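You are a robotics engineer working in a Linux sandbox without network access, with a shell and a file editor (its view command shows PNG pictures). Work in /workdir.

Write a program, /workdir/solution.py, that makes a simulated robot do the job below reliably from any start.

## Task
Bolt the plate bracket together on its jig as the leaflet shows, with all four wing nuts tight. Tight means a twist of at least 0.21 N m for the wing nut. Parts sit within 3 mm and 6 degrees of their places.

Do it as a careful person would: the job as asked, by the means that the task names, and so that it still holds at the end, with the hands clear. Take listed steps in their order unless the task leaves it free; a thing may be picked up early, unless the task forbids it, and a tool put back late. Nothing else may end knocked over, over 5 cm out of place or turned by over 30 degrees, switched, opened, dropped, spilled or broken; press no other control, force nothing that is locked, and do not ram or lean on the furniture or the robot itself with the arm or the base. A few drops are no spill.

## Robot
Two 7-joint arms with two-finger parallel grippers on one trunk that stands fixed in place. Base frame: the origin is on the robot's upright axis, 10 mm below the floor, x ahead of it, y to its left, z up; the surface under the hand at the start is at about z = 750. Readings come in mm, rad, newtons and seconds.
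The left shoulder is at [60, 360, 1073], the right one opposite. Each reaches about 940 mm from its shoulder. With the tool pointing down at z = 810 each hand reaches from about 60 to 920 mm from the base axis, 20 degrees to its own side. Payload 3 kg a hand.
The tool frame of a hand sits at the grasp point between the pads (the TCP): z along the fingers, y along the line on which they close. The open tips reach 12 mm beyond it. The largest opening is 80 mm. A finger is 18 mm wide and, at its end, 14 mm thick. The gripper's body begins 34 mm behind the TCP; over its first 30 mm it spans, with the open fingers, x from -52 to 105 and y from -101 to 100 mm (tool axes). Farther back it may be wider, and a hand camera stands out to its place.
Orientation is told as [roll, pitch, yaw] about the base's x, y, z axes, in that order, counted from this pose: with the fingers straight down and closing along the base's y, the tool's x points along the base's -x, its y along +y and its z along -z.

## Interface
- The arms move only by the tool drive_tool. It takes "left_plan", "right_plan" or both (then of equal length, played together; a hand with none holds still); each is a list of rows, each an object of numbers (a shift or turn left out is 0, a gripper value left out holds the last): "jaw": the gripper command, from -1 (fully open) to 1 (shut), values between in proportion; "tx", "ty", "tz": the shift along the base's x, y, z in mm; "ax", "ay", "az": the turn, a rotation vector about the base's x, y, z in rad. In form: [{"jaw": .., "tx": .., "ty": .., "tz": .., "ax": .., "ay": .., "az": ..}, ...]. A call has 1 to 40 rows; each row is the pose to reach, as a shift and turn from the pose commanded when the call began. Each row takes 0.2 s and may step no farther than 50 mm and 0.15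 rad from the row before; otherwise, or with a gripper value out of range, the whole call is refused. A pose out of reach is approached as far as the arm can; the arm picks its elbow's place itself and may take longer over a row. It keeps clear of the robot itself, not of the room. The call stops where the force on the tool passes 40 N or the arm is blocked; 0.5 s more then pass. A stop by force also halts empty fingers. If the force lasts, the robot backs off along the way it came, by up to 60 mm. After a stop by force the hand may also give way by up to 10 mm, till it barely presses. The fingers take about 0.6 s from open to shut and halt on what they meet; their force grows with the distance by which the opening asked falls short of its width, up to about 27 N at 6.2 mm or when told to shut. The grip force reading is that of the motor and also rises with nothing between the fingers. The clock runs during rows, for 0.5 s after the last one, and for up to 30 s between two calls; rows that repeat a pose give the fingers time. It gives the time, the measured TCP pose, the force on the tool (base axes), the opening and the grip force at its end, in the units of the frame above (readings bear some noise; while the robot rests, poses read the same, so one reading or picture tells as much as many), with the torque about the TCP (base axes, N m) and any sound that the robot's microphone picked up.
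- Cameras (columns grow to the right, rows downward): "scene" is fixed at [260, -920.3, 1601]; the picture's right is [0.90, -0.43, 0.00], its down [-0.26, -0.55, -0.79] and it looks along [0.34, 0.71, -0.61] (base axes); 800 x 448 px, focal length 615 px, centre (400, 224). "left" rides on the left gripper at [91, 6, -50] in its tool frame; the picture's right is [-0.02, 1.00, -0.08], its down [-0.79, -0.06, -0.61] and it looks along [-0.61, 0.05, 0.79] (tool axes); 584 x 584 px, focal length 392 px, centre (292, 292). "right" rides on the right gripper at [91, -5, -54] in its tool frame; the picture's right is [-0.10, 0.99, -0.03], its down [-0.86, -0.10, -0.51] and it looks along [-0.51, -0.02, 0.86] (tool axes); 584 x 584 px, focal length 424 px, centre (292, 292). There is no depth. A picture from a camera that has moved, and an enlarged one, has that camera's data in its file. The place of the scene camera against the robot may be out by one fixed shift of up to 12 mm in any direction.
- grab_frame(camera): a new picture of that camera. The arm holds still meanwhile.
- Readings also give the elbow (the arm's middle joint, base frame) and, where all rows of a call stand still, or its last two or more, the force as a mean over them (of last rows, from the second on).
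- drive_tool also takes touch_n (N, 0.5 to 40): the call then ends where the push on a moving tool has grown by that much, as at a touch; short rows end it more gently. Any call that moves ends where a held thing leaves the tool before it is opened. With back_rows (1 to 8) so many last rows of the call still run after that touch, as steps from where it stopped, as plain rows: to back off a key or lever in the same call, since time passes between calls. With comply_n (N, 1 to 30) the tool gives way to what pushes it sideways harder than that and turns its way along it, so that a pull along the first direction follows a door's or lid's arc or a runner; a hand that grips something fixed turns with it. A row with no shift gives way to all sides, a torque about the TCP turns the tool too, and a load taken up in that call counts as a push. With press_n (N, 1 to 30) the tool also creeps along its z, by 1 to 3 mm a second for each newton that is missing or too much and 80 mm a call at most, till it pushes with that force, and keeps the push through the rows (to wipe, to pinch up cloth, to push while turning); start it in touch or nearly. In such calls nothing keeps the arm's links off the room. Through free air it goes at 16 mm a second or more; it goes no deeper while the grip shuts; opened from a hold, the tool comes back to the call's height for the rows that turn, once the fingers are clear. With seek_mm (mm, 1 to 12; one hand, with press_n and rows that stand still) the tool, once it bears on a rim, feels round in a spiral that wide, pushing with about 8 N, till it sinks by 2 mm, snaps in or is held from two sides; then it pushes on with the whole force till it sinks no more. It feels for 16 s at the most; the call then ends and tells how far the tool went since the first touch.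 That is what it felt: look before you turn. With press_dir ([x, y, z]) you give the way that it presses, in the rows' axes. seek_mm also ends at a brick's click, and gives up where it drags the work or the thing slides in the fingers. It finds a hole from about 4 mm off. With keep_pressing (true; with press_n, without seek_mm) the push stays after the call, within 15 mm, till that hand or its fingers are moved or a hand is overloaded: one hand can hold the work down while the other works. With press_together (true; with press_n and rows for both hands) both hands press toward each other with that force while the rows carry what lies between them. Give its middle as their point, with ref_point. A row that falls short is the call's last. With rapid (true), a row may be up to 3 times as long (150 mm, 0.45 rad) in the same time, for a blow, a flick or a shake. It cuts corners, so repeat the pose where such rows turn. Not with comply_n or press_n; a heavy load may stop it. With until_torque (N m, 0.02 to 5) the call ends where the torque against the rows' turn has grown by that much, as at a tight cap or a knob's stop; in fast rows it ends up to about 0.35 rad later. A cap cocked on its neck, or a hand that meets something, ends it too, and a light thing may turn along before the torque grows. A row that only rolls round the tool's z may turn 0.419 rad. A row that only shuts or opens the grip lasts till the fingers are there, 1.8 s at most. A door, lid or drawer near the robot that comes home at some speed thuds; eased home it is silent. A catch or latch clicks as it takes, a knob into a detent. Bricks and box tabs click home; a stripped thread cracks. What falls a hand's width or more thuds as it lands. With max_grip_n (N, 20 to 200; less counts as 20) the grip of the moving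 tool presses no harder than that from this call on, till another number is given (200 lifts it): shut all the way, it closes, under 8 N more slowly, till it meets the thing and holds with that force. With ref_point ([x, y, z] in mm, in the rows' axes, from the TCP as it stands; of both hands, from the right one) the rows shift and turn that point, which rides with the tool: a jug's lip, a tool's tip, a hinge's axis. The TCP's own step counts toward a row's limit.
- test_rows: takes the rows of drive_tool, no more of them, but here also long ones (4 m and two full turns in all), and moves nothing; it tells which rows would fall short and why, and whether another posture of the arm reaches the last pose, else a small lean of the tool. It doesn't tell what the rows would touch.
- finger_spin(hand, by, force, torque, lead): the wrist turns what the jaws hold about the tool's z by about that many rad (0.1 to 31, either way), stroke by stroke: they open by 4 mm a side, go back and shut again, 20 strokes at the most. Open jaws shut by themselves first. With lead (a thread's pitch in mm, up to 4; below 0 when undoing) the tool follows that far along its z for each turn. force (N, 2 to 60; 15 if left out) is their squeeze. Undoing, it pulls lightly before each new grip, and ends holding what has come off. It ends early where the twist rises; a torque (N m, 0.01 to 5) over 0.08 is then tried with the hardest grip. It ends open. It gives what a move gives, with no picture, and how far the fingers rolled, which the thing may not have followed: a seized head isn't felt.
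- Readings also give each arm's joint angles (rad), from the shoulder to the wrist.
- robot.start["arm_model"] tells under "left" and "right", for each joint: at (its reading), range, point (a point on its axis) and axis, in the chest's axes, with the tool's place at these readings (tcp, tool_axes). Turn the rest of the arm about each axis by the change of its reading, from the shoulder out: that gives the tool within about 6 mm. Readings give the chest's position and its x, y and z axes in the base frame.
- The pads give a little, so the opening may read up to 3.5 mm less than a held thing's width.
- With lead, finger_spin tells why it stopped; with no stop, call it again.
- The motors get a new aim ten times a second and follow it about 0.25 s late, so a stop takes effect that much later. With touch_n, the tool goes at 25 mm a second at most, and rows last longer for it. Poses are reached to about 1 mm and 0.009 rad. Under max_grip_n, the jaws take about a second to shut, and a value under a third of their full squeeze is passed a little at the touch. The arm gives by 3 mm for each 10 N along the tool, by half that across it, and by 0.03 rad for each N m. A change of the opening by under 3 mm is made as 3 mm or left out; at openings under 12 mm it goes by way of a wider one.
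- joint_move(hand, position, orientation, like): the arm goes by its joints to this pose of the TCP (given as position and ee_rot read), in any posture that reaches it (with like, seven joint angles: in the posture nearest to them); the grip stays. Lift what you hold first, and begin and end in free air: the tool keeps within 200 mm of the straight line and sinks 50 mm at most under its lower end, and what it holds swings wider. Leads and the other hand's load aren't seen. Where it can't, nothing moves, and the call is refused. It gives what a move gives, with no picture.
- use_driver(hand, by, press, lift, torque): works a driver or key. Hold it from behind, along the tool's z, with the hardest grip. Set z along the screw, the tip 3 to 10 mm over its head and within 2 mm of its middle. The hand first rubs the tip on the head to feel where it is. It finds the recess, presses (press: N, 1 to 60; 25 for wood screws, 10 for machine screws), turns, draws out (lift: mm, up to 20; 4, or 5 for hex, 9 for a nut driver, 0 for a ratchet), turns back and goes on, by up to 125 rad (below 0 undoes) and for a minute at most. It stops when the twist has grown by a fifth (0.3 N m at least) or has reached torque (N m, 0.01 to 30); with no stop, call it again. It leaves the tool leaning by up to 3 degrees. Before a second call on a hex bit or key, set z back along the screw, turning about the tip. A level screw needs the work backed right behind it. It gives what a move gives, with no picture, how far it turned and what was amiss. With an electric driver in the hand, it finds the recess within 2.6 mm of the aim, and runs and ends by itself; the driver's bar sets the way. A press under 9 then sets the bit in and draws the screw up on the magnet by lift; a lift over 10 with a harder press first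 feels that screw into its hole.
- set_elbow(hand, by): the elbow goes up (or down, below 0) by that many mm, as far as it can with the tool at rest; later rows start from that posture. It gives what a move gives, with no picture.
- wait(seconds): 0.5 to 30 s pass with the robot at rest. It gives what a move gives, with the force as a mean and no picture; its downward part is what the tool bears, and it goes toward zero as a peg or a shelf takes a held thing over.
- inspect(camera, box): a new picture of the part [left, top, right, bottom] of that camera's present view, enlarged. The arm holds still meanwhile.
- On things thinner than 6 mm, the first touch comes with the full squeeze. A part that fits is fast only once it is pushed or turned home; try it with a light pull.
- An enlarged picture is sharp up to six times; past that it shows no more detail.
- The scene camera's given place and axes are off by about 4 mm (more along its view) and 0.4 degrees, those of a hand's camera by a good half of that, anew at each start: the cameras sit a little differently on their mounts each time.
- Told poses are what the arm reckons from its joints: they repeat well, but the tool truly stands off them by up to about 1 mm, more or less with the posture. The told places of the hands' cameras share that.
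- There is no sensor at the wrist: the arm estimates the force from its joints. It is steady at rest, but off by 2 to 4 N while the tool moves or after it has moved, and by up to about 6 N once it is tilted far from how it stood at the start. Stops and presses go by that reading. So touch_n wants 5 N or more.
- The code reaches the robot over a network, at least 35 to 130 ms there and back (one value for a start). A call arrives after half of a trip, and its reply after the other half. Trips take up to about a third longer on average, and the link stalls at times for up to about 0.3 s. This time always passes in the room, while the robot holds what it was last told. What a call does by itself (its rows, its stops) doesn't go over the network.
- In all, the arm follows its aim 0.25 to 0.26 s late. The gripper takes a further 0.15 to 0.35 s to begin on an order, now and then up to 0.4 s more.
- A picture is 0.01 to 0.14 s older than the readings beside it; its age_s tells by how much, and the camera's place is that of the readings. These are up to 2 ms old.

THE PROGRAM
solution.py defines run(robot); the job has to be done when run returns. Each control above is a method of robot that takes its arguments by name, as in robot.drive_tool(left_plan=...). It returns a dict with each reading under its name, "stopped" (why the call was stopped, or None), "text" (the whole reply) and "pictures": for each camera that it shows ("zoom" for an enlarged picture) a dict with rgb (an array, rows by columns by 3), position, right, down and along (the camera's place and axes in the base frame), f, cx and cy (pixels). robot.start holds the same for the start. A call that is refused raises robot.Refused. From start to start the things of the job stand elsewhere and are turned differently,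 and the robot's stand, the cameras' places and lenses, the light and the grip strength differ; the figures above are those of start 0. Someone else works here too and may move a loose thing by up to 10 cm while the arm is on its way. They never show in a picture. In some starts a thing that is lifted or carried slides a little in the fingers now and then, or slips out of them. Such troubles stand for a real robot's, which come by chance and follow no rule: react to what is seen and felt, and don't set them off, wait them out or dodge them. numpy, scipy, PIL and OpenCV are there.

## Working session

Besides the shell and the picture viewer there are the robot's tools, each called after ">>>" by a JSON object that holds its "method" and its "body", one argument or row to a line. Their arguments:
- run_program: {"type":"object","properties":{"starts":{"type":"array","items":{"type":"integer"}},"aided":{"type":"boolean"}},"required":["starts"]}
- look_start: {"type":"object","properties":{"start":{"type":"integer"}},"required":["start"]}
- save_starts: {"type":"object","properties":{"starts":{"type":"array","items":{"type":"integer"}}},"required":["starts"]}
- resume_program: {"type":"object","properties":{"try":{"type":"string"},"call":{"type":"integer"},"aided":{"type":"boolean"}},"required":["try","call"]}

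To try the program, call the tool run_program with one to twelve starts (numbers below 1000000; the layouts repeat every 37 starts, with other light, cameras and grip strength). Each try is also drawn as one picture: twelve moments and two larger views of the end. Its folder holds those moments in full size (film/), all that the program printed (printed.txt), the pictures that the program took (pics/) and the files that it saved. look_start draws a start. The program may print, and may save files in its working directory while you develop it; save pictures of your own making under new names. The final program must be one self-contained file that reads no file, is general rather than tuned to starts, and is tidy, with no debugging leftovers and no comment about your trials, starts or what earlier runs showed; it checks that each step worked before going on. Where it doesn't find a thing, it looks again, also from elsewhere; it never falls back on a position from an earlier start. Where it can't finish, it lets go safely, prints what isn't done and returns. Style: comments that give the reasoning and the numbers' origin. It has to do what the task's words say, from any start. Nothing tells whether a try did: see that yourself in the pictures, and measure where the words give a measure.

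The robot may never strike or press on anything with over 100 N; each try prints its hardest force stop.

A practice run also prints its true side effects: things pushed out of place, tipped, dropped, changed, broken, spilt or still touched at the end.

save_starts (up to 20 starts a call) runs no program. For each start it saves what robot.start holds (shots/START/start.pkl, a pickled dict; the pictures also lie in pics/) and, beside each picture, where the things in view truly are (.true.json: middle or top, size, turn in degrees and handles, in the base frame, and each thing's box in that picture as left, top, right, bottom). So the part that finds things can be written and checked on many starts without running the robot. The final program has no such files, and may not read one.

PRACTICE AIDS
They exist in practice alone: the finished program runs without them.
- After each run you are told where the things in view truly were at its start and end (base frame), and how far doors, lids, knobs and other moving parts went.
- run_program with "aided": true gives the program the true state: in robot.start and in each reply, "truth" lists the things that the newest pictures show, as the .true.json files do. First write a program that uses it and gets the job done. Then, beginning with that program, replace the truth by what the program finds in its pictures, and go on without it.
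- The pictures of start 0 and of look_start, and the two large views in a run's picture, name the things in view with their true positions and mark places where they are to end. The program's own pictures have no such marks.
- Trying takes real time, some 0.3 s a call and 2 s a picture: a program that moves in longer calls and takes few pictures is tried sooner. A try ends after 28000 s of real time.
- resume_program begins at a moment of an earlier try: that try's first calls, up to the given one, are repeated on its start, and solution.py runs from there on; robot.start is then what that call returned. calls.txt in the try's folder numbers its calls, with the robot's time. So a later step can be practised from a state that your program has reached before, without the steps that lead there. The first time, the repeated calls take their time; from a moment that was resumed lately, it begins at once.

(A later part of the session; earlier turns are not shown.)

```bash
cd /workdir && cat src/e_arm.py && cat extra.py | head -80 && cat zdebug.py | head -120
```

```text
# ---------------------------------------------------------------------------
# An arm and its hand. The hand's solids follow the robot's data sheet and pictures of it.
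# ---------------------------------------------------------------------------

def skin(solids, spacing):
    """Points that cover the faces of four-sided solids."""
    points = []
    for low, high in solids:
        counts = [int(np.ceil(np.linalg.norm(corner - low[0]) / spacing)) + 1 for corner in (low[1], low[3], high[0])]
        shares = np.array(list(itertools.product(*[np.linspace(0, 1, count) for count in counts])))
        u, v, w = shares[((shares == 0) | (shares == 1)).any(1)].T[:, :, None]
        points.append(sum(share * (face[0] + u * (face[1] - face[0]) + v * (face[3] - face[0]))
                          for share, face in ((1 - w, low), (w, high))))
    return np.vstack(points)


FINGERTIP = 12.0  # beyond the TCP
PAD_TOP = -6.0  # above it the finger steps back
PAD = 9.0  # half a finger's width
AIM_STEP = np.array([0.8] * 3 + [0.0087] * 3)  # the smallest shifts and turns that the arm makes
FINGER = Shape([block((-PAD, PAD), (0, 14), (PAD_TOP, FINGERTIP)),
                (oblong(11, 6, -36, 0, 0, 21), oblong(10, 4, PAD_TOP, 0, 0, 11.5))], spacing=50)
FINGER_SKIN = np.vstack([skin(FINGER.solids[:1], 3), skin(FINGER.solids[1:], 5)])
BODY_SKIN = np.vstack([skin([(oblong(32, 101, -100, 0), oblong(19, 101, -34, 0)),  # the gripper's body
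                             block((-52, -31), (-18, 18), (-85, -40)),  # its plug
                             block((72, 113), (-26, 26), (-85, -48))], 8),  # the camera
                       skin([block((-48, 48), (-48, 48), (-250, -100))], 16)])  # the wrist


@functools.lru_cache(None)
def finger_skin(opening):
    points = FINGER_SKIN + (0, opening / 2, 0)
    return np.vstack([points, points * (-1, -1, 1)])


SHUT_TIPS = finger_skin(0)[finger_skin(0)[:, 2] == FINGERTIP]


class Setback(Exception):
    """A step went wrong; it may work after another look."""


class Impasse(Exception):
    """The job can't be finished."""


class Arm:
    def __init__(self, robot, side):
        self.robot, self.side = robot, side
        self.read(robot.start)
        self.aim = self.pose  # the commanded pose, which the rows count from
        self.model = model = robot.start["arm_model"][side]
        self.shoulder = np.add(model["point"][0], robot.start["chest position"])
        self.roll_range = np.sort(np.array(model["range"][6]) * (1 if side == "left" else -1))
        self.wound_back = self.roll_range[1] - 0.8  # the roll from which nuts are turned
        self.easy_posture = self.joints
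        picture = robot.start["pictures"].get(side) or robot.grab_frame(camera=side)["pictures"][side]
        self.mount = inverse(self.pose) @ camera_pose(picture)
        self.focal, self.picture_size = picture["f"], len(picture["rgb"])
        self.correction = np.eye(4)  # of the camera's told mount
        self.stations = {}  # the sockets' poses as this arm's joints reckon them
        self.overview = self.jig_seen = None  # its place to look at the whole jig from, and the jig as seen from there
        self.idle_torques = []  # readings about the vertical with nothing to resist
        self.load = self.grip = self.hold = None  # the part in the hand, how it was taken, its pose in the tool's frame
        self.skyline = None  # the relief that the load is carried over

    def read(self, reply):
        self.pose = shift(reply[self.side + "_position"])
        self.pose[:3, :3] = Rotation.from_euler("xyz", reply[self.side + "_ee_rot"]).as_matrix() @ DOWN[:3, :3]
        self.force = np.array(reply[self.side + "_wrist_force"])
        self.torque = np.array(reply[self.side + "_torque"])
        self.width = reply[self.side + "_width"]
        self.joints = np.array(reply[self.side + "_joint angles"])
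        return reply["stopped"]

    def bearing(self, point):
        return heading(point - self.shoulder)

    def attitude(self, pose):
        """The tool's lean from the vertical (a rotation vector) and its roll about
        its own axis, counted from the arm's bearing as the last joint counts it."""
        lean = aligning(-UP, pose[:3, 2])
        roll = heading(-(inverse(lean) @ pose)[:3, 0]) - self.bearing(pose[:3, 3])
        return rotvec(lean), wrap(roll - self.roll_range.mean()) + self.roll_range.mean()

    @property
    def roll(self):
        return self.attitude(self.aim)[1]

    def posed(self, point, lean=(0, 0, 0), roll=0.0):
        return shift(point) @ turn(lean) @ turn(0, 0, self.bearing(point) + roll) @ DOWN

    def strain(self, pose):
        """0 for a pose that the arm takes with ease, about 1 for each joint near its limit,
        infinite beyond. The wrist lies 207 mm behind the TCP and 88 mm beside the tool's
        axis; upper arm and forearm span 719 mm. Close by, the forearm hangs steeply,
        and the wrist can't bend the tool outward past it."""
        along = pose[:3, 2]
        span = pose[:3, 3] - 207 * along - self.shoulder
        stretch = np.linalg.norm(span - 88 * unit(span - (span @ along) * along))
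        roll = self.attitude(pose)[1]
        spare_roll = min(roll - self.roll_range[0], self.roll_range[1] - roll)
        outward = np.arcsin(along[:2] @ unit(span[:2]))
        if not 240 < stretch < 712 or spare_roll < 0.25 or outward > np.interp(stretch, (300, 700), (10, 50)) * DEG:
            return np.inf
        return np.interp(stretch, (240, 330, 670, 712), (1, 0, 0, 1)) + np.interp(spare_roll, (0.25, 0.8), (1, 0))

    def effort(self, pose):
        """The seconds that it takes to get to a pose."""
        return max(np.linalg.norm(pose[:3, 3] - self.aim[:3, 3]) / 200, abs(self.attitude(pose)[1] - self.roll) / 0.7)

    def drive(self, poses, opening=None, stride=45.0, swing=0.14, rest=0, **options):
        """Go through the poses in rows of at most stride (mm) and swing (rad), then
        stand still for so many rows. Gives why the arm was stopped, or None."""
        path = [self.aim]
        for pose in poses:
            start = path[-1]
            way, angle = pose[:3, 3] - start[:3, 3], rotvec(pose @ inverse(start))
            count = int(max(1, np.ceil(np.linalg.norm(way) / stride), np.ceil(np.linalg.norm(angle) / swing)))
            path += [placed(turn(angle * share) @ start, start[:3, 3] + way * share)
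                     for share in np.arange(1, count + 1) / count]
        path = path[1:] + path[-1:] * rest
        for first in range(0, len(path), 40):
            part = path[first:first + 40]
            rows = [dict(zip(("tx", "ty", "tz", "ax", "ay", "az"),
                             np.r_[pose[:3, 3] - self.aim[:3, 3], rotvec(pose @ inverse(self.aim))].tolist()))
                    for pose in part]
            if opening is not None:
                rows[0]["jaw"] = float(1 - opening / 40)
            stopped = self.read(self.robot.drive_tool(**{self.side + "_plan": rows}, **options))
            self.aim = self.pose if stopped else part[-1]
            if stopped:
                return stopped
        return None

    def error(self, pose):
        return np.r_[pose[:3, 3] - self.pose[:3, 3], rotvec(pose @ inverse(self.pose))]

    def settle_at(self, pose, via=()):
        """Come as near to a pose in free air as the arm's steps allow; the aim keeps the correction."""
        stopped = self.drive([*via, pose], stride=12, rest=2)
        miss = self.error(pose)[:3]
        if not stopped and np.abs(miss[:2]).max() > 0.6:
            stopped = self.drive([shift(miss * (np.abs(miss) > 0.6)) @ pose], rest=2)
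        return stopped

    def spin(self, angle, sink=0.0, step=0.4, opening=None, **options):
        """Roll about the tool's axis, clockwise as seen from above, and sink by so many mm meanwhile."""
        shares = np.linspace(0, 1, 2 + int(abs(angle) / step))[1:]
        poses = [shift(0, 0, -sink * share) @ self.aim @ turn(0, 0, angle * share) for share in shares]
        try:
            return self.drive(poses, opening, swing=0.41, rest=2, **options)
        except self.robot.Refused:  # only rows that the robot counts as pure rolls may be so long
            return self.drive(poses, opening, rest=2, **options)

    @property
    def twisted(self):
        """Near its base the arm may swing its shoulder half round, and then works at its joints' limits."""
        return np.abs(self.joints[[0, 2]]).max() > 1.8

    def tool_at(self, joints):
        """The tool's pose at these joint angles."""
        model, pose = self.model, shift(self.robot.start["chest position"])
        for point, axis, angle in zip(model["point"], model["axis"], joints - model["at"]):
            pose = pose @ about(point, turn(angle * np.array(axis)))
        return pose @ np.r_[np.c_[np.transpose(model["tool_axes"]), model["tcp"]], [(0, 0, 0, 1)]]

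    def swing(self, pose, joints):
        """Go to a pose by the joints, in the posture nearest to these angles, if the robot finds a way."""
        orientation = Rotation.from_matrix((pose @ DOWN)[:3, :3]).as_euler("xyz")
        with contextlib.suppress(self.robot.Refused):
            stopped = self.read(self.robot.joint_move(hand=self.side, position=pose[:3, 3].tolist(),
                                                      orientation=orientation.tolist(), like=joints.tolist()))
            self.aim = self.pose if stopped else pose

    def reached(self, pose):
        """Whether the tool has come to a pose. If not, it is to go on from where it is."""
        there = np.abs(self.error(pose) / AIM_STEP).max() < 6
        self.aim = self.aim if there else self.pose
        return there

    def set_opening(self, opening):
        self.drive([self.aim], opening, rest=2)

    def outline(self):
        """Points of the hand and its load, in the tool's frame."""
        load = [apply(self.hold, self.load.shape.corners)] if self.load else []
        return np.vstack([BODY_SKIN, finger_skin(round(self.width)), *load])

    def fingers(self):
        return [(FINGER, self.pose @ turn(0, 0, angle) @ shift(0, self.width / 2, 0)) for angle in (0, np.pi)]

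    def look(self, points, margin):
        """An enlarged picture of the points with a margin (mm) round them."""
        local = apply(inverse(self.pose @ self.mount @ self.correction), np.atleast_2d(points))
        pixels = self.picture_size / 2 + self.focal * local[:, :2] / local[:, 2:]
        side = np.ptp(pixels, axis=0).max() + 2 * margin * self.focal / local[:, 2].min()
        side = int(np.clip(side, self.picture_size / 6, self.picture_size))  # sharp up to six times
        corner = np.clip((pixels.min(0) + pixels.max(0) - side) / 2, 0, self.picture_size - side).astype(int)
        picture = self.robot.inspect(camera=self.side, box=np.r_[corner, corner + side].tolist())["pictures"]["zoom"]
        return View(picture["rgb"], picture["f"], (picture["cx"], picture["cy"]),
                    camera_pose(picture) @ self.correction, self.fingers())


D.stop=lambda j,k,s: D.sim>3500


# ---- development aids (not part of the final program) ----
import pickle, time, traceback, builtins, base64, zlib
np.set_printoptions(suppress=True, linewidth=220, precision=2)
class D: job=None; depth=0; n=0; calls=0; t0=time.time(); sim=0; log=None; last=None; views=[]; stop=None; drop={}; seed=0; loaded=None; fuse=0; state=None
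def log(*a):
    if D.log is None: D.log=open('log.txt','w')
    builtins.print('%4d %6.1f'%(D.calls,D.sim),'  '*D.depth,*a,file=D.log,flush=True)
def print(*a):
    log('!!',*a)
    if not str(a[0]).startswith('Trying'): builtins.print('[%d]'%D.calls,*a)
def bd(p):
    q=inverse(D.job.bench.board)@p
    return '%s t%.1f y%.1f'%(q[:3,3],tilt(q)/DEG,heading(q[:,0])/DEG)
def tl(arm,p):
    l,r=arm.attitude(p);return '%s %s lean%.0f roll%.0f'%(arm.side[0].upper(),apply(inverse(D.job.bench.board),p[:3,3]),np.linalg.norm(l)/DEG,r/DEG)
def dbg(v,items,name=''):
    im=v.rgb.copy()
    for sh,pose in items:
        P,s,o=v.edge_offsets(sh,pose,0.3)
        for p,k in zip(v.project(P),o):
            cv2.circle(im,(int((p[0]-.5)*16),int((p[1]-.5)*16)),28,(0,255,0) if abs(k)<max(.22,.9*v.pixel_size(pose[:3,3])) else (255,0,0),-1,cv2.LINE_AA,4)
    cv2.putText(im,f'{v.call} {name}',(5,28),0,1,(255,0,255),2);cv2.imwrite(f'd{v.call:04d}.jpg',im[...,::-1])
class Spy:
    def __init__(s,r): D.rng=np.random.default_rng(int(abs(r.start['left_position'][0]*1000+sum(p['f'] for p in r.start['pictures'].values())*77))+D.seed);s.r=r;s.start=r.start;s.Refused=r.Refused
    def __getattr__(s,n):
        def f(**k):
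            key='left_plan' if 'left_plan' in k else 'right_plan';arm=D.job and D.job.arms[key=='right_plan'];r=None
            if n=='drive_tool' and arm.load and set(k)=={key} and arm.width>1 and 'jaw' not in k[key][0]:
                if D.loaded is not arm.grip: D.loaded=arm.grip;D.fuse=D.rng.integers(3,32) if D.rng.random()<D.drop.get(arm.load.kind.name,0) else 9999
                if D.fuse<len(k[key]) and 'start_nut' not in [e.name for e in traceback.extract_stack()]:
                    rows=k[key][:D.fuse+3];rows[max(0,D.fuse-2)]['jaw']=1-max(arm.width+12,20)/40;D.calls+=2;D.fuse=9999
                    s.r.drive_tool(**{key:rows});r=s.r.drive_tool(**{key:[{'jaw':1},{'jaw':1}]});r['stopped']='INJECTED'
                D.fuse-=len(k[key])
            if r is None: D.calls+=1;r=getattr(s.r,n)(**k)
            D.sim=r.get('time_s',D.sim)
            opts={a:b for a,b in k.items() if not a.endswith('_plan')}
            if n not in ('inspect','grab_frame') and (set(opts)-{'touch_n'} or r['stopped'] or 'sound' in r['text']):
                side=k.get('hand') or ('left' if 'left_plan' in k else 'right')
                log('.',n,opts,'F',r.get(side+'_wrist_force'),'T',r.get(side+'_torque'),'w',r.get(side+'_width'),'at',apply(inverse(D.job.bench.board),r.get(side+'_position',[0,0,0])),[l[:110] for l in r['text'].split('\n') if not l.startswith(('left_','right_','chest','time_s')) and 'joints allow' not in l] or '')
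            return r
        return f
def spy(cls,name,after=None,before=None):
    f=getattr(cls,name)
    def g(*a,**k):
        if before: log(name,before(*a,**k))
        D.depth+=1;t=time.process_time()
        try: r=f(*a,**k)
        finally: D.depth-=1
        if after:
            s=after(r,*a,**k)
            if s is not None: log(name,'->',s,'(%.1fs)'%(time.process_time()-t))
        return r
    setattr(cls,name,g)
_fit=fit
def fit(views,shape,guess,doubt,reach=2.0):
    r=_fit(views,shape,guess,doubt,reach)
    for v in views:
        if hasattr(v,'fits') and (len(views)>1 or r[1]>v.fits.get(id(shape),(0,0,-1))[2]): v.fits[id(shape)]=(shape,v.base@inverse(v.pose)@r[0],r[1])
    return r
def flush(keep=0):
    while len(D.views)>keep:
        v=D.views.pop(0);F=sorted(v.fits.values(),key=lambda e:-e[2]);v.screens=v.screens[:2]
        dbg(v,[e[:2] for k,e in enumerate(F) if k==0 or e[2]>.5],' '.join('%.2f'%e[2] for e in F))
        POSES[v.call]=(v.focal,v.centre,v.pose,[p for s,p in v.screens],[e[1] for e in F])
POSES={}
def _look(v,*a):
    v.call=D.calls;v.fits={};v.base=v.pose;D.views.append(v);flush(5)
def sup(): return [round(float(e[2]),2) for e in D.views[-1].fits.values()]
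def mv(m): return 'none' if m.grip is None else '%s %s at %s cost %.2f grip %.2f %s'%(m.use,m.part.kind.name,bd(m.part.pose),m.cost,m.grip.cost,tl(m.grip.arm,m.grip.tool))
def _hold(s,arm,*a): D.hold=arm.hold;return 'w %.1f'%arm.width
spy(Arm,'look',_look)
spy(Arm,'settle_at',lambda r,a,p,*v:'%s %s'%(a.error(p)[:3],a.error(p)[3:]/DEG))
spy(Bench,'identify',lambda r,b,v,p,k:'%s %s %s'%(apply(inverse(b.board),p),r and r.kind.name+' '+bd(r.pose),sup()))
spy(Bench,'identify_sheet',lambda r,*a:r and '%s %s %.2f'%(r.kind.name,bd(r.pose),r.support))
spy(Planner,'move',lambda r,*a:mv(r))
spy(Planner,'nudge',lambda r,*a:'none' if r is None else '%s %s way %s'%(tl(r.arm,r.tool),r.press,r.way@D.job.bench.board[:3,:3]))
spy(Lookout,'see_jig',lambda r,s,arm:'%s %s %s'%(arm.side,bd(r),sup()))
spy(Lookout,'measure',lambda r,s,arm,*a,**k:'%s %s %s'%(arm.side,None if r is None else bd(r),sup()))
spy(Lookout,'calibrate',lambda r,s,arm,*a:'%s %s %s'%(r,arm.correction[:3,3],rotvec(arm.correction)*1000))
spy(Lookout,'survey',lambda r,s,*a:[k.name for k in s.bench.missing(SHEETS+SMALL_PARTS)],lambda *a:'')
spy(Fitter,'pick',lambda r,s,p,g:'w %.1f hold %s'%(g.arm.width,g.arm.hold[:3,3]),lambda s,p,g:'')
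spy(Fitter,'check_hold',lambda r,s,arm,*a:'%s %s %s'%(apply(arm.hold,arm.load.shape.middle)-apply(D.hold,arm.load.shape.middle),rotvec(arm.hold@inverse(D.hold))/DEG,sup()),_hold)
spy(Fitter,'lower',lambda r,s,arm,p,*a:'%.2f %s'%(r,tl(arm,p)))
spy(Fitter,'line_up',lambda r,s,pl,arm:'part at %s %s'%(bd(arm.pose@arm.hold),sup()))
spy(Fitter,'fit',lambda r,*a:'%s %s'%([bd(e[1]) for e in D.views[-1].fits.values()],sup()))
spy(Fitter,'stroke',lambda r,s,arm,nut,*a:'%s seen %s %s now %s'%(r,[bd(e[1]) for e in D.views[-1].fits.values()],sup(),bd(nut.pose)))
spy(Fitter,'note_fitted',lambda r,s,p,seat:'%s %d real %.0f'%(p.kind.name,len(s.bench.fitted),time.time()-D.t0))
_drive=Arm.drive
def drive(arm,poses,*a,**k):
    s=arm.aim;r=_drive(arm,poses,*a,**k);e=arm.error(poses[-1]);B=inverse(D.job.bench.board)
    if not hasattr(D,'trace'): D.trace=open('trace.txt','w')
    builtins.print(D.calls,'%.1f'%D.sim,arm.side[0],'at',apply(B,arm.pose[:3,3]).round(1),'r%.0f'%(arm.attitude(arm.pose)[1]/DEG),'step',(poses[-1]-s)[:3,3].round(1),'err',e[:3].round(1),(e[3:]/DEG).round(1),'F',arm.force,arm.torque[2],'w',arm.width,'q',arm.joints.round(1),'STOP' if r else '',file=D.trace,flush=True)
    return r
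Arm.drive=drive
KINDS={k.name:k for k in SHEETS+SMALL_PARTS}
def snapshot(j):
    b=j.bench;P=lambda L:[(p.kind.name,p.pose,p.support,(p.staged,p.seat)) for p in L]
    return dict(board=b.board,leaflet=b.fixtures[1][1],loose=P(b.loose),fitted=P(b.fitted),arms=[(a.correction,a.stations,a.aim,a.mount,a in j.out) for a in j.arms])
def restore(j,s):
    j.knocked=True
    j.bench=Bench(s['board'],s['leaflet'])
    for key in ('loose','fitted'):
        for n,pose,su,st in s[key]:
            p=Part(KINDS[n],pose,su);p.staged,p.seat=st if isinstance(st,tuple) else (st,list(_steps())[len(j.bench.fitted)][1] if key=='fitted' else None);getattr(j.bench,key).append(p)
    j.out=set();j.bench.searched=True
    for a,e in zip(j.arms,s['arms']):
        a.correction,a.stations,a.aim,a.mount,o=e
        a.easy_posture=np.array([0.2,-0.1,0.1,2.2,0,1,0.3])
        if o: j.out.add(a)
STATES={}
def _choose(j,kind=NUT,seat=np.eye(4)):
    STATES[D.calls]=snapshot(j)
    if D.stop and D.stop(j,kind,seat): raise SystemExit
    return '%s %s'%(kind.name,seat[1:3,3])
spy(Job,'choose',None,_choose)
spy(Job,'tighten',None,_choose)
spy(Job,'check_stack',None,lambda *a:'')
spy(Job,'__init__',lambda r,j,*a:setattr(D,'job',j))
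```

```bash
cd /workdir && cat src/c_kit.py && ls runs | tail -30 && cat lg sb
```

```text
# ---------------------------------------------------------------------------
# The kit, measured in close-up pictures. A part's frame has its origin in the
# middle of its foot and z up as it is assembled. The board's frame lies on the
# board's top under the middle of the jig, y along the row of sockets.
# ---------------------------------------------------------------------------

HEX = 1 / np.sqrt(3)  # a hexagon's corner radius for each mm across its flats
STATIONS = (-90.0, -30.0, 30.0, 90.0)  # sockets along the jig, holes along the plates
TABLE = -9.0
TABLE_EDGE = -265.0
TABLE_END = 580.0
JIG_TOP = 10.0
SOCKET_TOP = 21.6
SOCKET_FLOOR = 17.8
REST_TOP = 14.0
PEG_TOP = 9.7
BOLT_LENGTH = 38.8
BRACKET_TOP = 73.0  # that of a wing nut on its bolt's tip
PITCH = 1.0  # of an M6 thread
PEGS = [shift(-86, -170 - 58 * k, 0) for k in range(4)]
WOOD_RINGS = [shift(55, -170 - 58 * k, 0) for k in range(4)]
CRADLES = [shift(-136, 0, REST_TOP)] + [shift(-40, y, REST_TOP) @ turn(0, 0, np.pi / 2) for y in (200, 310)]
RESTS = [cradle @ shift(0, y, -REST_TOP) for cradle in CRADLES for y in (-60, 60)]  # two bear each sheet
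LABEL = oblong(9, 60, 0, 0, -210.5)
SLOT_RIMS = [oblong(2.5, 15, 3, 2.4, x, y) for x in (-17, 17) for y in (-60, 60)]
WING = np.array([(4, 1.1), (10.9, 3.3), (16.1, 11.1), (15.3, 14.8), (13.4, 16.5), (9.1, 15.9), (4, 6.1)])


def tube(radius, bore, height):
    """The solid and the two rims of a bored cylinder."""
    return [prism(ring(radius, 0), height)], [(ring(bore, 0), -UP), (ring(bore, height), UP)]


def sheet(thickness, slots):
    holes = [ring(3.6, thickness, 24, 0, y) for y in STATIONS]
    return Shape([prism(oblong(28, 104, 0, 9), thickness)], [(rim, UP) for rim in holes + slots], 2.0)


def wing_nut():
    hub, rims = tube(6.5, 3.25, 8.0)
    wings = [tuple(np.c_[side * WING[:, 0], np.full(len(WING), y), WING[:, 1]] for y in (-1.27, 1.27))
             for side in (1, -1)]
    return Shape(hub + wings, rims)


def bolt_end(length, radius=3.0):
    """The chamfered end of a bolt's shank, as far as it stands out."""
    chamfer = ring(radius, BOLT_LENGTH + 2 - radius)
    return [(ring(radius, BOLT_LENGTH - length), chamfer), (chamfer, ring(2, BOLT_LENGTH))]


class BoltShape(Shape):
    """A camera sees into a lying bolt's thread: the outline is ragged, and slimmer on average."""

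    def __init__(self):
        head = [prism(ring(10 * HEX, 0, 6), 3.9)]
        super().__init__(head + bolt_end(BOLT_LENGTH - 3.9))
        self.slim = Shape(head + bolt_end(BOLT_LENGTH - 3.9, 2.7))

    def ragged(self, pose):
        return abs(pose[2, 2]) < 0.8

    def edges(self, pose, eye):
        return self.slim.edges(pose, eye) if self.ragged(pose) else super().edges(pose, eye)

    @staticmethod
    def thread(pose, eye):
        """Points all over the shank, and the way that the thread runs there."""
        across = np.tile(unit(np.cross(pose[:3, 2], pose[:3, 3] - eye)), (70, 1))
        axis = apply(pose, np.outer(np.linspace(6, BOLT_LENGTH - 2, 70), UP))
        return axis + np.resize((-1.6, 0, 1.6), (70, 1)) * across, across


def leaflet():
    """A card that leans back, with the frame and the dark panel that are printed on it."""
    lean = turn(0, -60 * DEG, 0)
    drawn = [oblong(133, 205, 0, 0, 141), oblong(34, 92.5, 0, 0, 46, -102.5)]
    return Shape([tuple(apply(lean, face) for face in block((0, 305), (-214, 214), (-1, 0)))],
                 [(apply(lean, outline), lean[:3, 2]) for outline in drawn], 6)


BOARD = Shape([block((-225, 104), (-389, 389), (TABLE, 0))], [(LABEL, UP)], 2)
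JIG = Shape([block((-45, 45), (-120, 120), (0, JIG_TOP))]
            + [prism(ring(10.4, JIG_TOP, 24, 0, y), SOCKET_TOP - JIG_TOP) for y in STATIONS], spacing=4)
BRACKET = Shape([block((-45, 45), (-120, 120), (0, BRACKET_TOP))], spacing=50)
SOCKET = Shape([prism(ring(10.4, JIG_TOP), SOCKET_TOP - JIG_TOP)], [(ring(10.6 * HEX, SOCKET_TOP, 6), UP)], 0.6)
WOOD_RING = Shape(*tube(11, 6.5, 5))
PEG = Shape([prism(ring(5.3, 0), PEG_TOP), prism(ring(2.3, PEG_TOP), 2)])
REST = Shape([block((-18, 18), (-4.2, 4.2), (0, REST_TOP))])
LEAFLET = leaflet()
SLOTS = Shape([prism(rim, 0.01) for rim in SLOT_RIMS], spacing=2)
BOLT_TIP = Shape(bolt_end(6), spacing=0.4)
BOLT_SHANK = Shape(bolt_end(32))  # as far as it stands out of the first plate
# Bolt and washer are of one metal, so the bolt's end alone is hard to make out on it.
BOLT_IN_WASHER = Shape(bolt_end(6.4) + [prism(ring(9, BOLT_LENGTH - 8), 1.6)],
                       [(ring(3.3, BOLT_LENGTH - 6.4), UP)], 0.5)


class Kind:
    """A kind of part: how many there are, in how many turns about its axis it looks the
    same (24 for round), and how else it can lie or lean, as (tilt, roll) in degrees."""

    def __init__(self, name, shape, count, fold, lying=(), leaning=()):
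        self.name, self.shape, self.count, self.fold = name, shape, count, fold
        self.height = shape.corners[:, 2].max()
        yaws = [turn(0, 0, yaw * DEG) for yaw in np.arange(0, 360, 7.5 if self.height > 30 else 15)]
        self.standing = [self.resting(yaw) for yaw in YAWS[:24 // fold]]
        self.lying, self.leaning = ([self.resting(yaw @ turn(0, lean * DEG, 0) @ turn(0, 0, roll * DEG))
                                     for lean, roll in attitudes for yaw in yaws] for attitudes in (lying, leaning))
        self.steady_tilts = np.array([0] + [lean * DEG for lean, _ in lying])

    def rests_level(self, pose, slack=8):
        """Whether the part could stay in this attitude on a level top, give or take so many degrees."""
        return np.abs(self.steady_tilts - tilt(pose)).min() < slack * DEG

    def resting(self, attitude):
        """The pose with its middle over the origin and its lowest point on z = 0."""
        pose = placed(attitude, 0) @ shift(-self.shape.middle)
        return shift(0, 0, -apply(pose, self.shape.corners)[:, 2].min()) @ pose


BOLT = Kind("bolt", BoltShape(), 4, 6, [(93.4, 30)], [(lean, 30) for lean in (20, 45, 70, 116, 140, 165)])
PLATE = Kind("plate", sheet(3, SLOT_RIMS), 2, 2)
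LINER = Kind("liner", sheet(5, []), 1, 2)
SPACER = Kind("spacer", Shape(*tube(9, 3.5, 16)), 4, 24, [(90, 0)], [(lean, 0) for lean in range(15, 90, 15)])
WASHER = Kind("washer", Shape(*tube(9, 3.3, 1.6)), 4, 24, [(90, 0)], [(lean, 0) for lean in range(15, 90, 15)])
NUT = Kind("wing nut", wing_nut(), 4, 2,  # it rests on its hub and one wing, both wings, or the wings alone
           [(90, 73), (90, 90), (90, 107), (120, 90), (180, 0)],
           itertools.product(range(20, 161, 28), range(0, 180, 30)))
SHEETS, SMALL_PARTS = (PLATE, LINER), (BOLT, SPACER, WASHER, NUT)

# A part that is there has about 0.85 of its edges borne out; clutter seldom gives more than 0.45.
FAINT, HINTED, SEEN, SURE = 0.25, 0.38, 0.5, 0.72


class Part:
    def __init__(self, kind, pose, support, eye=None):
        self.kind, self.shape, self.pose, self.support = kind, kind.shape, pose, support
        self.eye = eye  # as long as it has been seen from one place only
        self.seat = None  # once it is fitted
        self.staged = False  # set down by the robot where it is easy to take
        self.failed_grips = []
        self.stuck = False  # no way to move it was found

    @property
    def middle(self):
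        return apply(self.pose, self.shape.middle)

    @property
    def balanced(self):
        """Whether it is a nut on its wings or a washer on its edge. Both are rare, and
        from 45 degrees a flat washer has the same outline as one on its edge."""
        return tilt(self.pose) > (60 if self.kind is WASHER else 150) * DEG

    @property
    def certain(self):
        """Whether one view is proof enough of it."""
        return self.support > SURE and self.kind.rests_level(self.pose) and not self.balanced

    @property
    def upright(self):
        """Whether it can be taken as it is assembled; a leaning washer or sheet yields to the fingers."""
        return tilt(self.pose) < (70 if self.kind is WASHER else 25) * DEG or self.kind in SHEETS

    def among(self, parts):
        """Whether one of the parts is of this one's kind and fills its place."""
        return any(np.linalg.norm(other.middle - self.middle) < 8 + self.shape.radius / 8
                   for other in parts if other.kind is self.kind)


070_start637
070_start676
070_start716
070_start757
070_start799
070_start843
070_start881
070_start924
070_start932
071_start518
071_start595
071_start799
072_start799
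073_start799
074_start1000
074_start1040
074_start1078
074_start1119
074_start1158
074_start1198
074_start1237
074_start1277
074_start1316
074_start1356
074_start1396
074_start1439
075_start1316
076_start1316
077_start1316
078_start1316
#!/bin/bash
# lg RUN START FROM TO [grep -v pattern]
awk -v a=$3 -v b=$4 '$1>=a&&$1<=b' /workdir/runs/$1_start$2/log.txt | grep -v "settle_at\|joint_move\|check_hold w\| pick $\|${5:-XXXX}" | sed -E 's/np.float64//g; s/ \([0-9.]+s\)$//; s/^ *([0-9]+) +[0-9.]+ /\1 /; s/ +/ /g; s/\[ /[/g; s/(\.[0-9])[0-9]+ /\1 /g; s/; the commanded pose.*//; s/drive_tool //' | cut -c1-${W:-170}
#!/bin/bash
# sb RUN : setbacks of all starts
for d in /workdir/runs/$1_start*; do echo -n "== ${d##*start}: "; grep -E '!!|note_fitted' $d/log.txt | sed -E 's/ +/ /g; s/Trying again: //; s/ real.*//; s/^ ?([0-9]+) [0-9.]+ /\1 /; s/^[0-9]+ note_fitted -> [a-z ]+([0-9]+)/#\1/; s/!! the (left|right) arm was stopped.*INJECTED./INJ/; s/!! .*held thing left.*/SLIP/; s/!! //; s/the fingers //; s/ is where one was seen.//; s/The bracket is.*/DONE/' | cut -c1-60 | awk '/^#/{n=$0;next}{printf "%s%s; ",n?n" ":"",$0;n=""}'; echo; done
```

```bash
cd /workdir && cat src/j_run.py && sed -n 260,300p src/i_job.py
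```

```text
# ---------------------------------------------------------------------------
# The job.
# ---------------------------------------------------------------------------

def steps():
    """The leaflet's steps: each part's kind and its seat in the board's frame."""
    for y in STATIONS:
        yield BOLT, shift(0, y, SOCKET_FLOOR)
    z = SOCKET_TOP
    for kind in (PLATE, LINER, SPACER, PLATE, WASHER, NUT):
        for y in (0,) if kind in SHEETS else STATIONS:
            yield kind, shift(0, y, z)
        z += kind.height


class Job(Fitter):
    def __init__(self, robot):
        super().__init__(robot)
        self.troubles = (Setback, robot.Refused)
        self.tight = []
        self.touched = []  # parts that may have been pushed
        self.knocked = False  # the stack may have been, since it was last seen level
        self.nudges = 0  # since the last good grip; each goes farther than the one before
        self.vain_searches = 0  # likewise; six have seen each place from all sides

    def open_steps(self):
        return [(kind, seat) for kind, seat in steps()
                if not any(np.array_equal(part.seat, seat) for part in self.bench.fitted)]

    def arm_at(self, seat):
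        """The nearest arm that has measured a seat."""
        arms = [arm for arm in self.arms if seat[1, 3] in arm.stations or len(arm.stations) == len(STATIONS)]
        return min(arms, key=lambda arm: np.linalg.norm(apply(self.bench.board, seat[:3, 3]) - arm.shoulder))

    def plan(self, part, arms, others=None):
        """A planner for a part and its best move: a part that isn't wanted now is only shifted."""
        kind, seat = self.open_steps()[0]
        planner = Planner(self.bench, self.arms, part, seat, others)
        return planner, planner.move(arms, (FIT, STAND, SHIFT) if part.kind is kind else (SHIFT,))

    def candidates(self, kind):
        """Groups of parts that may be moved next, the most urgent first: what has fallen
        onto the jig, the parts of the wanted kind, and what keeps the fingers from those."""
        loose = self.bench.loose
        wanted = [part for part in loose if part.kind is kind]
        yield [part for part in loose if self.bench.on_jig(part) and part.kind in SHEETS]
        yield [part for part in loose if self.bench.on_jig(part)]
        yield [part for part in wanted if part.staged]
        yield wanted
        for part in wanted:
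            if self.plan(part, self.arms, self.bench.fitted)[1].grip:
                yield from ([other] for other in self.bench.beside(part, 50))

    def choose(self, kind, seat):
        """The part to look at closely and move next, and the arm for that."""
        for parts in self.candidates(kind):
            parts = [self.bench.topmost(part) for part in parts]
            for part in parts:
                if part.kind is kind and np.linalg.norm((part.pose - self.bench.board @ seat)[:3, 3]) < 8:
                    return part, self.arm_at(seat)
            moves = [move for move in (self.plan(part, self.arms)[1] for part in parts) if move.grip]
            if moves:  # of equally easy ones, that nearest to the jig
                jig = self.bench.board[:2, 3]
                move = min(moves, key=lambda move: move.cost + np.linalg.norm(move.part.middle[:2] - jig) / 1000)
                return move.part, move.grip.arm
            for part in parts:
                if not part.stuck:  # a closer look may still show a way to move it
                    return part, self.nearest_arm(part.middle)
        for part in [part for part in self.bench.loose if part.kind is kind]:
            self.bench.strike(part)  # so that it is looked for afresh
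        self.vain_searches += 1
        raise (Setback if self.vain_searches < 6 else Impasse)(f"no {kind.name} was found that can be taken")

    def look_for(self, kind):
        """Search for all missing parts. One of the wanted kind may also have fallen into
        place, where a survey takes its edges for those of the parts under it."""
        bench, near = self.bench, self.bench.last_loss
        self.survey(SHEETS, near)
        self.survey(SMALL_PARTS, near)
        for other, seat in self.open_steps():
            if other is kind and bench.missing([kind]):
                bench.loose.append(Part(kind, bench.board @ seat, 0))
                with contextlib.suppress(Setback):
                    self.locate(self.arm_at(seat), bench.loose[-1])
        bench.last_loss, bench.searched, bench.fruitless = near, True, bool(bench.missing(SMALL_PARTS))

    def advance(self):
        """Make one move toward the first open step: find a part, measure it, and fit it or set it down."""
        bench, (kind, seat) = self.bench, self.open_steps()[0]
        while self.touched:
            if (part := self.touched.pop()) in bench.loose:
                with contextlib.suppress(Setback):
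                    self.locate(self.nearest_arm(part.middle), part)
        if not (bench.searched and any(part.kind is kind for part in bench.loose)):
            self.look_for(kind)
        part, arm = self.choose(kind, seat)
        self.locate(arm, part)
        for other, seat in self.open_steps():  # it may have fallen into place
            if part.kind is other is kind and seated(kind, part.pose, self.seat_for(arm, seat)):
                return self.note_fitted(part, seat)
        return self.handle(part, arm)

    def handle(self, part, arm):
        planner, move = self.plan(part, [arm])
        if move.grip is None:
            planner, move = self.plan(part, self.arms)
        self.touched = self.bench.beside(part, 5) + [part]
        if (move.grip is None or len(part.failed_grips) > 2) and (nudge := planner.nudge(25 * self.nudges)):
            self.nudges, self.knocked = self.nudges + 1, True
            self.nudge(part, *nudge)
            return self.check_jig(nudge.arm)
        if move.grip is None:
            part.stuck = True
            raise Setback(f"the {part.kind.name} can't be moved as it lies")
        if move.use == FIT and self.knocked:
            self.right_stack()
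            self.knocked = False
        self.knocked |= self.bench.on_jig(part)
        self.pick(part, move.grip)
        self.touched.remove(part)
        self.nudges = self.vain_searches = 0
        if move.use == FIT:
            return self.fit(planner, move.grip.arm)
        return self.set_down(planner, move.grip.arm, move.use)

    def empty_hands(self):
        """After a setback: lift the hand clear and set down what it holds."""
        for arm in list(self.out):
            if not (part := arm.load):
                self.rise(arm)
                continue
            pose, seat = arm.pose @ arm.hold, self.open_steps()[0][1]
            *aside, above = (pose - self.bench.board @ seat)[:3, 3]
            over_seat = np.linalg.norm(aside) < 3
            if part.kind is NUT and over_seat and above < 12:  # caught in the thread, it would lift the bracket
                self.let_go(arm)
            self.rise(arm)
            if arm.load and arm.width > 1:
                self.set_down(Planner(self.bench, self.arms, part, seat), arm, SHIFT)
            elif over_seat:  # it may have fallen into place
                part.pose, arm.load = self.bench.board @ seat, None
            else:
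                part.pose, arm.load = pose, None
                self.bench.strike(part)

    def see_stack(self, arm, top):
        """The pose of the stack's topmost sheet, however far it is tipped, and its support."""
        spacers = [tuple(apply(inverse(top.seat) @ part.seat, part.shape.solids[0]))
                   for part in self.bench.fitted if part.kind is SPACER]
        shape, views = Shape(top.shape.solids + spacers, top.shape.rims, top.shape.spacing), []
        for _ in range(2):
            self.go_to_see(arm, apply(top.pose, top.shape.solids[0][1]), 200, [view.eye for view in views], top)
            views.append(self.close_up(arm, apply(top.pose, shape.corners), 20))
        guesses = [top.pose @ turn(0, angle * DEG, 0) for angle in range(-40, 41, 2)]
        return search(views, shape, guesses, grid(8, 1, (0, 1, 2)), (3, 3, 3, 0.1, 0.1, 0.03))

    def right_stack(self):
        """Till the top plate stiffens it, a knock can leave the stack tipped over in the shallow
        sockets. The shut fingers then bring its raised edge down again."""
        sheets = [part for part in self.bench.fitted if part.kind in SHEETS]
        if not 0 < len(sheets) < 3:
            return
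        top, arm = sheets[-1], self.arm_at(sheets[-1].seat)
        pose, support = self.see_stack(arm, top)
        if support < HINTED or abs(pose[2, 0]) < np.sin(12 * DEG):
            return
        edge = np.sign(pose[2, 0]) * top.shape.corners[:, 0].max(), 0, top.kind.height
        raised, level = (apply(each, edge) + FINGERTIP * UP for each in (pose, top.pose))
        tools = [within_reach(arm, placed(self.bench.board @ yaw @ DOWN, raised)) for yaw in YAWS[::12]]
        tool = min(tools, key=lambda entry: entry[0])[1]
        self.travel(arm, tool, 0)
        if self.lower(arm, tool) < SAG:
            # A little past level, since the bolts lag by their play in the holes.
            arm.drive([placed(tool, level - 1.5 * UP)], stride=2, rest=3, touch_n=TOUCH)
        raise Setback("the stack had tipped over")

    def check_stack(self):
        """See that what can be knocked off the jig is still in place: the bolts till a plate
        is on them, and the nuts. What has come off counts as lost."""
        fitted = self.bench.fitted
        self.knocked = True
        for part in [part for part in fitted if part.kind is NUT or len(fitted) <= BOLT.count]:
            arm = self.arm_at(part.seat)
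            # A plate that has fallen into place hides the bolts' heads.
            shape, yaw = (NUT.shape, 1.2) if part.kind is NUT else (BOLT_SHANK, 0.01)
            pose = self.measure(arm, shape, part.pose, (3, 3, 2, 0.05, 0.05, yaw), part)
            if pose is not None and seated(part.kind, pose, self.seat_for(arm, part.seat)):
                part.pose = pose
            else:
                self.bench.strike(part)

    def slack_nuts(self):
        return [part for part in self.bench.fitted if part.kind is NUT and part not in self.tight]

    def tighten(self):
        """Tighten the next nut, from the middle outward. From its bolt's tip that takes six turns."""
        nut = min(self.slack_nuts(), key=lambda part: abs(part.seat[1, 3]))
        arm = self.arm_at(nut.seat)
        for _ in range(16):
            if self.stroke(arm, nut, self.seat_for(arm, nut.seat), 0.3):
                self.tight.append(nut)
                return
        raise Setback("a wing nut doesn't come tight")

    def work_left(self):
        return len(self.open_steps()) + NUT.count - sum(nut in self.bench.fitted for nut in self.tight)

    def persist(self, action, tries, done=lambda: True):
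        """Repeat an action till it is done, recovering from its setbacks."""
        troubled = near_jig = False
        for _ in range(tries):
            try:
                if troubled:
                    self.empty_hands()
                    if all(arm.jig_seen is not None for arm in self.arms):
                        self.check_jig(self.nearest_arm(self.bench.board[:3, 3]))
                if near_jig:
                    self.check_stack()
                troubled = near_jig = False
                action()
                if done():
                    return
            except self.troubles as trouble:
                print(f"Trying again: {trouble}.")
                troubled = True
                places = [inverse(self.bench.board) @ arm.pose for arm in self.out]
                near_jig |= any(BRACKET.distance(place[None, :3, 3])[0] < 100 for place in places)
        raise Impasse("too many tries have failed")

    def work(self):
        self.persist(self.find_bench, 3)
        for _ in range(3):
            while left := self.work_left():
                self.persist(lambda: self.advance() if self.open_steps() else self.tighten(), 20,
                             lambda: self.work_left() < left)
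            self.persist(self.check_stack, 3)
            if not self.work_left():
                return
        raise Impasse("the wing nuts don't stay on")

    def withdraw(self):
        self.empty_hands()
        for arm in list(self.out):
            self.park(arm)


def run(robot):
    job = Job(robot)
    try:
        job.work()
        print("The bracket is bolted together, with all four wing nuts tight.")
    except Impasse as impasse:
        unfitted = collections.Counter(kind.name for kind, _ in job.open_steps())
        print(f"Not finished: {impasse}. Parts still to fit: {dict(unfitted)}. Wing nuts tight: {len(job.tight)} of 4.")
    for _ in range(3):
        with contextlib.suppress(*job.troubles):
            job.withdraw()
            break
        by only 0.004 N m a degree, and it dips as the jaws give and close again: so go on in steps."""
        arm.idle_torques.append(arm.torque[2])
        arm.spin(arm.roll - end, 0, step, until_torque=TWIST)
        while not (tight := arm.torque[2] - np.mean(arm.idle_torques) > TWIST) and arm.roll > end + 0.05:
            before = arm.roll
            if (stopped := arm.spin(0.1)) and arm.roll > before - 0.01:
                raise Setback(f"the {arm.side} arm was stopped turning a wing nut: {stopped}")
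        return tight

    def fit(self, planner, arm):
        """Fit the held part. If one picture doesn't show it on its seat, it stays among the loose ones."""
        part, seat = arm.load, self.seat_for(arm, planner.seat)
        way = self.line_up(planner, arm)
        part.staged = True
        if part.kind is NUT:
            return self.start_nut(arm, seat)
        self.insert(arm, way)
        part.pose = seat @ turn(0, 0, heading((inverse(seat) @ part.pose)[:3, 0]))
        view = self.close_up(arm, apply(part.pose, part.shape.corners), 10)
        # A bolt that has rolled in the fingers is left turned, with its head on the socket's rim.
        on_rim = [part.pose @ shift(0, 0, 3) @ yaw for yaw in YAWS[1:4] if part.kind is BOLT]
        pose, support = max((fit([view], part.shape, guess, (0.5, 0.5, 3, 0.05, 0.05, 0.05), 3)
                             for guess in [part.pose] + on_rim), key=lambda result: result[1])
        if support > SEEN and seated(part.kind, pose, seat):
            self.note_fitted(part, planner.seat)

    def note_fitted(self, part, seat):
        part.seat = seat
        self.bench.loose.remove(part)
        self.bench.fitted.append(part)
```

```bash
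cd /workdir && ls -d runs/* | sed 's/_start.*//' | sort | uniq -c | tail -25; for d in runs/06*_start* runs/07[04]_start*; do n=$(cat $d/printed.txt $d/log.txt 2>/dev/null | grep -c "didn't take the washer"); h=$(grep -ho "hardest[^.]*" $d/printed.txt | tail -1); [ "$n" != 0 ] && echo "$d $n $h"; done; ls runs/074_start1316; cat runs/074_start1316/printed.txt; ls runs/078_start1316; cat runs/078_start1316/printed.txt | head -40; ls tmp/*.py
```

```text
      1 runs/053
      1 runs/054
      1 runs/055
      8 runs/056
      1 runs/057
      1 runs/058
      8 runs/059
      8 runs/060
      1 runs/061
      1 runs/062
      3 runs/063
      8 runs/064
      1 runs/065
      8 runs/066
      9 runs/067
      8 runs/069
     12 runs/070
      3 runs/071
      1 runs/072
      1 runs/073
     12 runs/074
      1 runs/075
      1 runs/076
      1 runs/077
      1 runs/078
runs/070_start799 1 
runs/074_start1316 2 
calls.txt
film
film.png
pics
printed.txt
solution.py
Trying again: the fingers didn't take the washer as planned.
Trying again: the fingers didn't take the washer as planned.
The bracket is bolted together, with all four wing nuts tight.
calls.txt
film
film.png
printed.txt
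solution.py
1.0 z-1.0 F0.2 w26.3  | z-0.6 F1.0 w16.6  | z4.3 F-1.4 w16.6 
1.5 z-1.6 F0.2 w26.6  | z-0.5 F1.5 w16.6  | z4.2 F-1.1 w16.6 
2.0 z-2.5 F-0.9 w26.6  | z-2.4 F0.6 w17.3  | z-2.4 F-11.7 w17.3 
2.5 z-2.3 F-1.0 w25.9  | z-3.4 F-0.6 w17.3  | z-3.4 F-12.9 w17.3 
3.0 z-3.5 F0.4 w25.9  | z-3.1 F0.4 w17.3  | z-3.1 F-12.4 w17.3 
3.5 z-4.4 F-0.5 w25.9  | z-4.3 F0.8 w17.3  | z-4.3 F-11.9 w17.3 
1.5 z-1.9 F0.1 w25.9  | z-1.8 F-0.8 w17.3  | z-1.8 F-13.2 w17.3 
1.0 z-1.6 F-1.2 w26.3  | z-1.7 F-0.3 w17.3  | z-1.7 F-12.5 w17.3 
0.5 z-1.4 F-0.4 w26.3  | z-0.5 F0.3 w16.6  | z4.9 F-0.8 w16.6 
0.5 z-0.6 F-0.2 w26.6  | z-0.6 F-0.1 w16.6  | z4.6 F-0.6 w16.6 
0 z-0.3 F-0.7 w26.6  | z-0.3 F0.8 w0.0 : the held thing left the tool; the commanded pose i | z2.2 F-0.2 w0.0 : the held thing left the tool; the commanded pose i
tmp/a.py
tmp/b.py
tmp/clues.py
tmp/d1.py
tmp/d2.py
tmp/d3.py
tmp/d4.py
tmp/d4b.py
tmp/d5.py
tmp/d5b.py
tmp/d6.py
tmp/d7.py
tmp/d8.py
tmp/e.py
tmp/e_arm_old.py
tmp/extra_drop.py
tmp/extra_full.py
tmp/extra_nuts.py
tmp/extra_plain.py
tmp/extra_res.py
tmp/f.py
tmp/final_066.py
tmp/final_070.py
tmp/final_074.py
tmp/g.py
tmp/probe.py
tmp/probe2.py
tmp/t.py
```

```bash
cd /workdir && for r in 075 076 077; do echo == $r; cat runs/${r}_start1316/printed.txt | cut -c1-200; done; cat tmp/probe2.py; grep -n "class Relief" -A70 src/f_bench.py
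```

```text
== 075
start 856.2 [621.5, -33.0, 768.0] [-0.002, -0.005, -0.525] [0.1, -1.5, 1.0] 26.3 []
shut 857.8 [621.6, -32.7, 767.6] [-0.002, -0.005, -0.525] [-0.9, -1.7, -0.1] 0.0 []
== 076
start 923.6 [621.0, -32.1, 767.8] [0.0, -0.002, -1.572] [-0.4, -1.2, 0.2] 26.3 []
shut 925.1 [621.0, -32.2, 767.9] [0.0, -0.002, -1.572] [-0.3, -1.3, 0.2] 15.5 []
lift 926.1 [620.5, -32.6, 769.1] [0.0, -0.002, -1.575] [-0.6, -0.6, 0.4] 0.0 ['stops so far: 1, the hardest at 68 N', 'stopped in row 2 (left hand): the force on the tool passed its limit at 68 N (the
== 077
1.0 z-0.4 F2.3 w26.3  | z-0.3 F3.9 w16.6  | z4.5 F-0.4 w16.6 
1.5 z-0.4 F2.9 w26.6  | z-0.3 F2.0 w15.8  | z4.4 F-0.6 w15.8 
2.0 z-0.5 F4.7 w25.9  | z-0.4 F4.7 w15.5  | z3.9 F-0.4 w15.5 
2.5 z-0.3 F4.0 w25.6  | z-0.2 F5.2 w15.5  | z3.1 F-2.1 w15.5 
3.0 z-0.5 F6.9 w25.6  | z-0.2 F7.5 w15.5  | z3.1 F-1.9 w15.5 
3.5 z-0.5 F6.8 w25.9  | z-0.3 F4.9 w15.5  | z2.5 F-0.7 w15.5 
1.5 z-0.5 F3.0 w25.6  | z-0.4 F3.8 w15.5  | z4.3 F-0.9 w15.5 
1.0 z-0.3 F2.3 w25.6  | z-0.1 F3.1 w15.5  | z4.6 F-0.7 w15.5 
0.5 z-0.5 F1.3 w25.6  | z-0.2 F0.0 w15.5  | z4.7 F-1.0 w15.5 
0.5 z-0.3 F-1.3 w25.6  | z-0.3 F-1.2 w15.5  | z5.5 F-0.3 w15.5 
0 z-0.4 F0.2 w25.6  | z-0.4 F0.3 w15.5  | z5.8 F-2.6 w15.5 
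0 z-0.3 F-0.2 w25.6  | z-0.1 F0.2 w15.5  | z6.1 F-1.0 w15.5 
def run(robot):
    z0 = robot.start["left_position"][2]
    aim = z0
    def go(z, jaw=None, n=2):
        nonlocal aim
        rows = [{"tz": (z - aim) * min(1, (k + 1) / n)} for k in range(n + 1)]
        if jaw is not None: rows[0]["jaw"] = jaw
        r = robot.drive_tool(left_plan=rows)
        aim = r["left_position"][2] if r["stopped"] else z
        return "z%.1f F%.1f w%.1f %s" % (r["left_position"][2] - z0, r["left_wrist_force"][2], r["left_width"], (r["stopped"] or "")[28:80])
    for d in (1.0, 1.5, 2.0, 2.5, 3.0, 3.5, 1.5, 1.0, 0.5, 0.5, 0, 0):
        out = [go(z0 - d), go(aim, 1), go(aim + 6)]
        print(d, " | ".join(out))
        if "w0.0" in out[2]: break
        go(z0 - min(d, 1)); go(aim, 0.35)
14:class Relief:
15-    """The height of the topmost thing over each square mm of the table."""
16-
17-    SIZE = (1400, 2000)
18-    CORNER = np.array([0, -900])
19-
20-    def __init__(self, table, things):
21-        self.heights = np.full(self.SIZE, table, np.float32)
22-        self.widened = {0: self.heights}
23-        for shape, pose in things:
24-            for solid, (normals, offsets) in zip(shape.solids, shape.planes):
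25-                outline = apply(pose, np.vstack(solid))[:, :2] - self.CORNER
26-                low = np.floor(outline.min(0)).astype(int)
27-                mask = np.zeros(np.ceil(outline.max(0)).astype(int) - low + 1, np.uint8)
28-                cv2.fillConvexPoly(mask, cv2.convexHull(np.round(outline - low)[:, ::-1].astype(np.int32)), 1)
29-                cells = np.argwhere(mask) + low
30-                normals = normals @ pose[:3, :3].T
31-                upper = normals[:, 2] > 0.2
32-                normals, offsets = normals[upper], offsets[upper] + normals[upper] @ pose[:3, 3]
33-                tops = ((offsets - (cells + self.CORNER) @ normals[:, :2].T) / normals[:, 2]).min(1)
34-                cells = tuple(np.clip(cells, 0, np.array(self.SIZE) - 1).T)
35-                self.heights[cells] = np.maximum(self.heights[cells], tops)
36-
37-    def under(self, points, margin=0):
38-        """The greatest height within the margin (mm) of each point."""
39-        if margin not in self.widened:
40-            disc = cv2.getStructuringElement(cv2.MORPH_ELLIPSE, (2 * margin + 1,) * 2)
41-            self.widened[margin] = cv2.dilate(self.heights, disc)
42-        cells = (np.asarray(points)[..., :2] - self.CORNER + 0.5).astype(int)
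43-        return self.widened[margin].take(cells @ (self.SIZE[1], 1), mode="clip")
44-
45-    def clearance(self, points, margin):
46-        return np.min(points[:, 2] - self.under(points, margin))
47-
48-    def drop(self, points, eye):
49-        """One view leaves a thing's distance open: the shift along the line of sight that brings it
50-        to bear on what lies under its middle."""
51-        shifts = np.outer(np.arange(-70, 70, 0.5), unit(points.mean(0) - eye))
52-        moved = np.vstack([np.r_[points[:, :2].mean(0), points[:, 2].min()], points]) + shifts[:, None]
53-        sunk = moved[..., 2] < self.under(moved)
54-        free = np.flatnonzero(~sunk[:sunk[:, 0].argmax()].any(1))
55-        return shifts[free[-1]] if len(free) else np.zeros(3)
56-
57-    def landed(self, shape, pose, eye):
58-        return shift(self.drop(drawn_in(apply(pose, shape.points[::5])), eye)) @ pose
59-
60-    def laid(self, sheet_pose):
61-        """How a sheet comes to lie there: in the plane above all things that puts its middle lowest."""
62-        level = placed(turn(0, 0, heading(sheet_pose[:3, 1]) - np.pi / 2), sheet_pose[:3, 3])
63-        heights = self.under(apply(level, SHEET_FACE))
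64-        rise_x, rise_y, level[2, 3] = linprog(UP, -(SHEET_FACE + UP), -heights, bounds=(None, None)).x
65-        return level @ aligning(UP, (-rise_x, -rise_y, 1))
66-
67-
68-class Bench:
69-    def __init__(self, board, leaflet_pose):
70-        self.level, self.leaflet = board[2, 3], leaflet_pose
71-        self.loose, self.fitted = [], []
72-        self.last_loss, self.searched = apply(board, (-60, -400, 0)), False  # a search starts among the pegs
73-        self.fruitless = False  # the last search left a part unfound, so the next follows fainter clues
74-        self.lay_board(board)
75-
76-    def lay_board(self, board):
77-        self.board = board
78-        self.fixtures = [(JIG, board), (LEAFLET, self.leaflet)] + [
79-            (shape, board @ pose) for shape, poses in ((PEG, PEGS), (WOOD_RING, WOOD_RINGS), (REST, RESTS))
80-            for pose in poses]
81-        self.bare = self.relief([])
82-        self.overhead = Relief(self.level + BRACKET_TOP, [(LEAFLET, self.leaflet)])
83-
84-    def parts(self, without=None):
```

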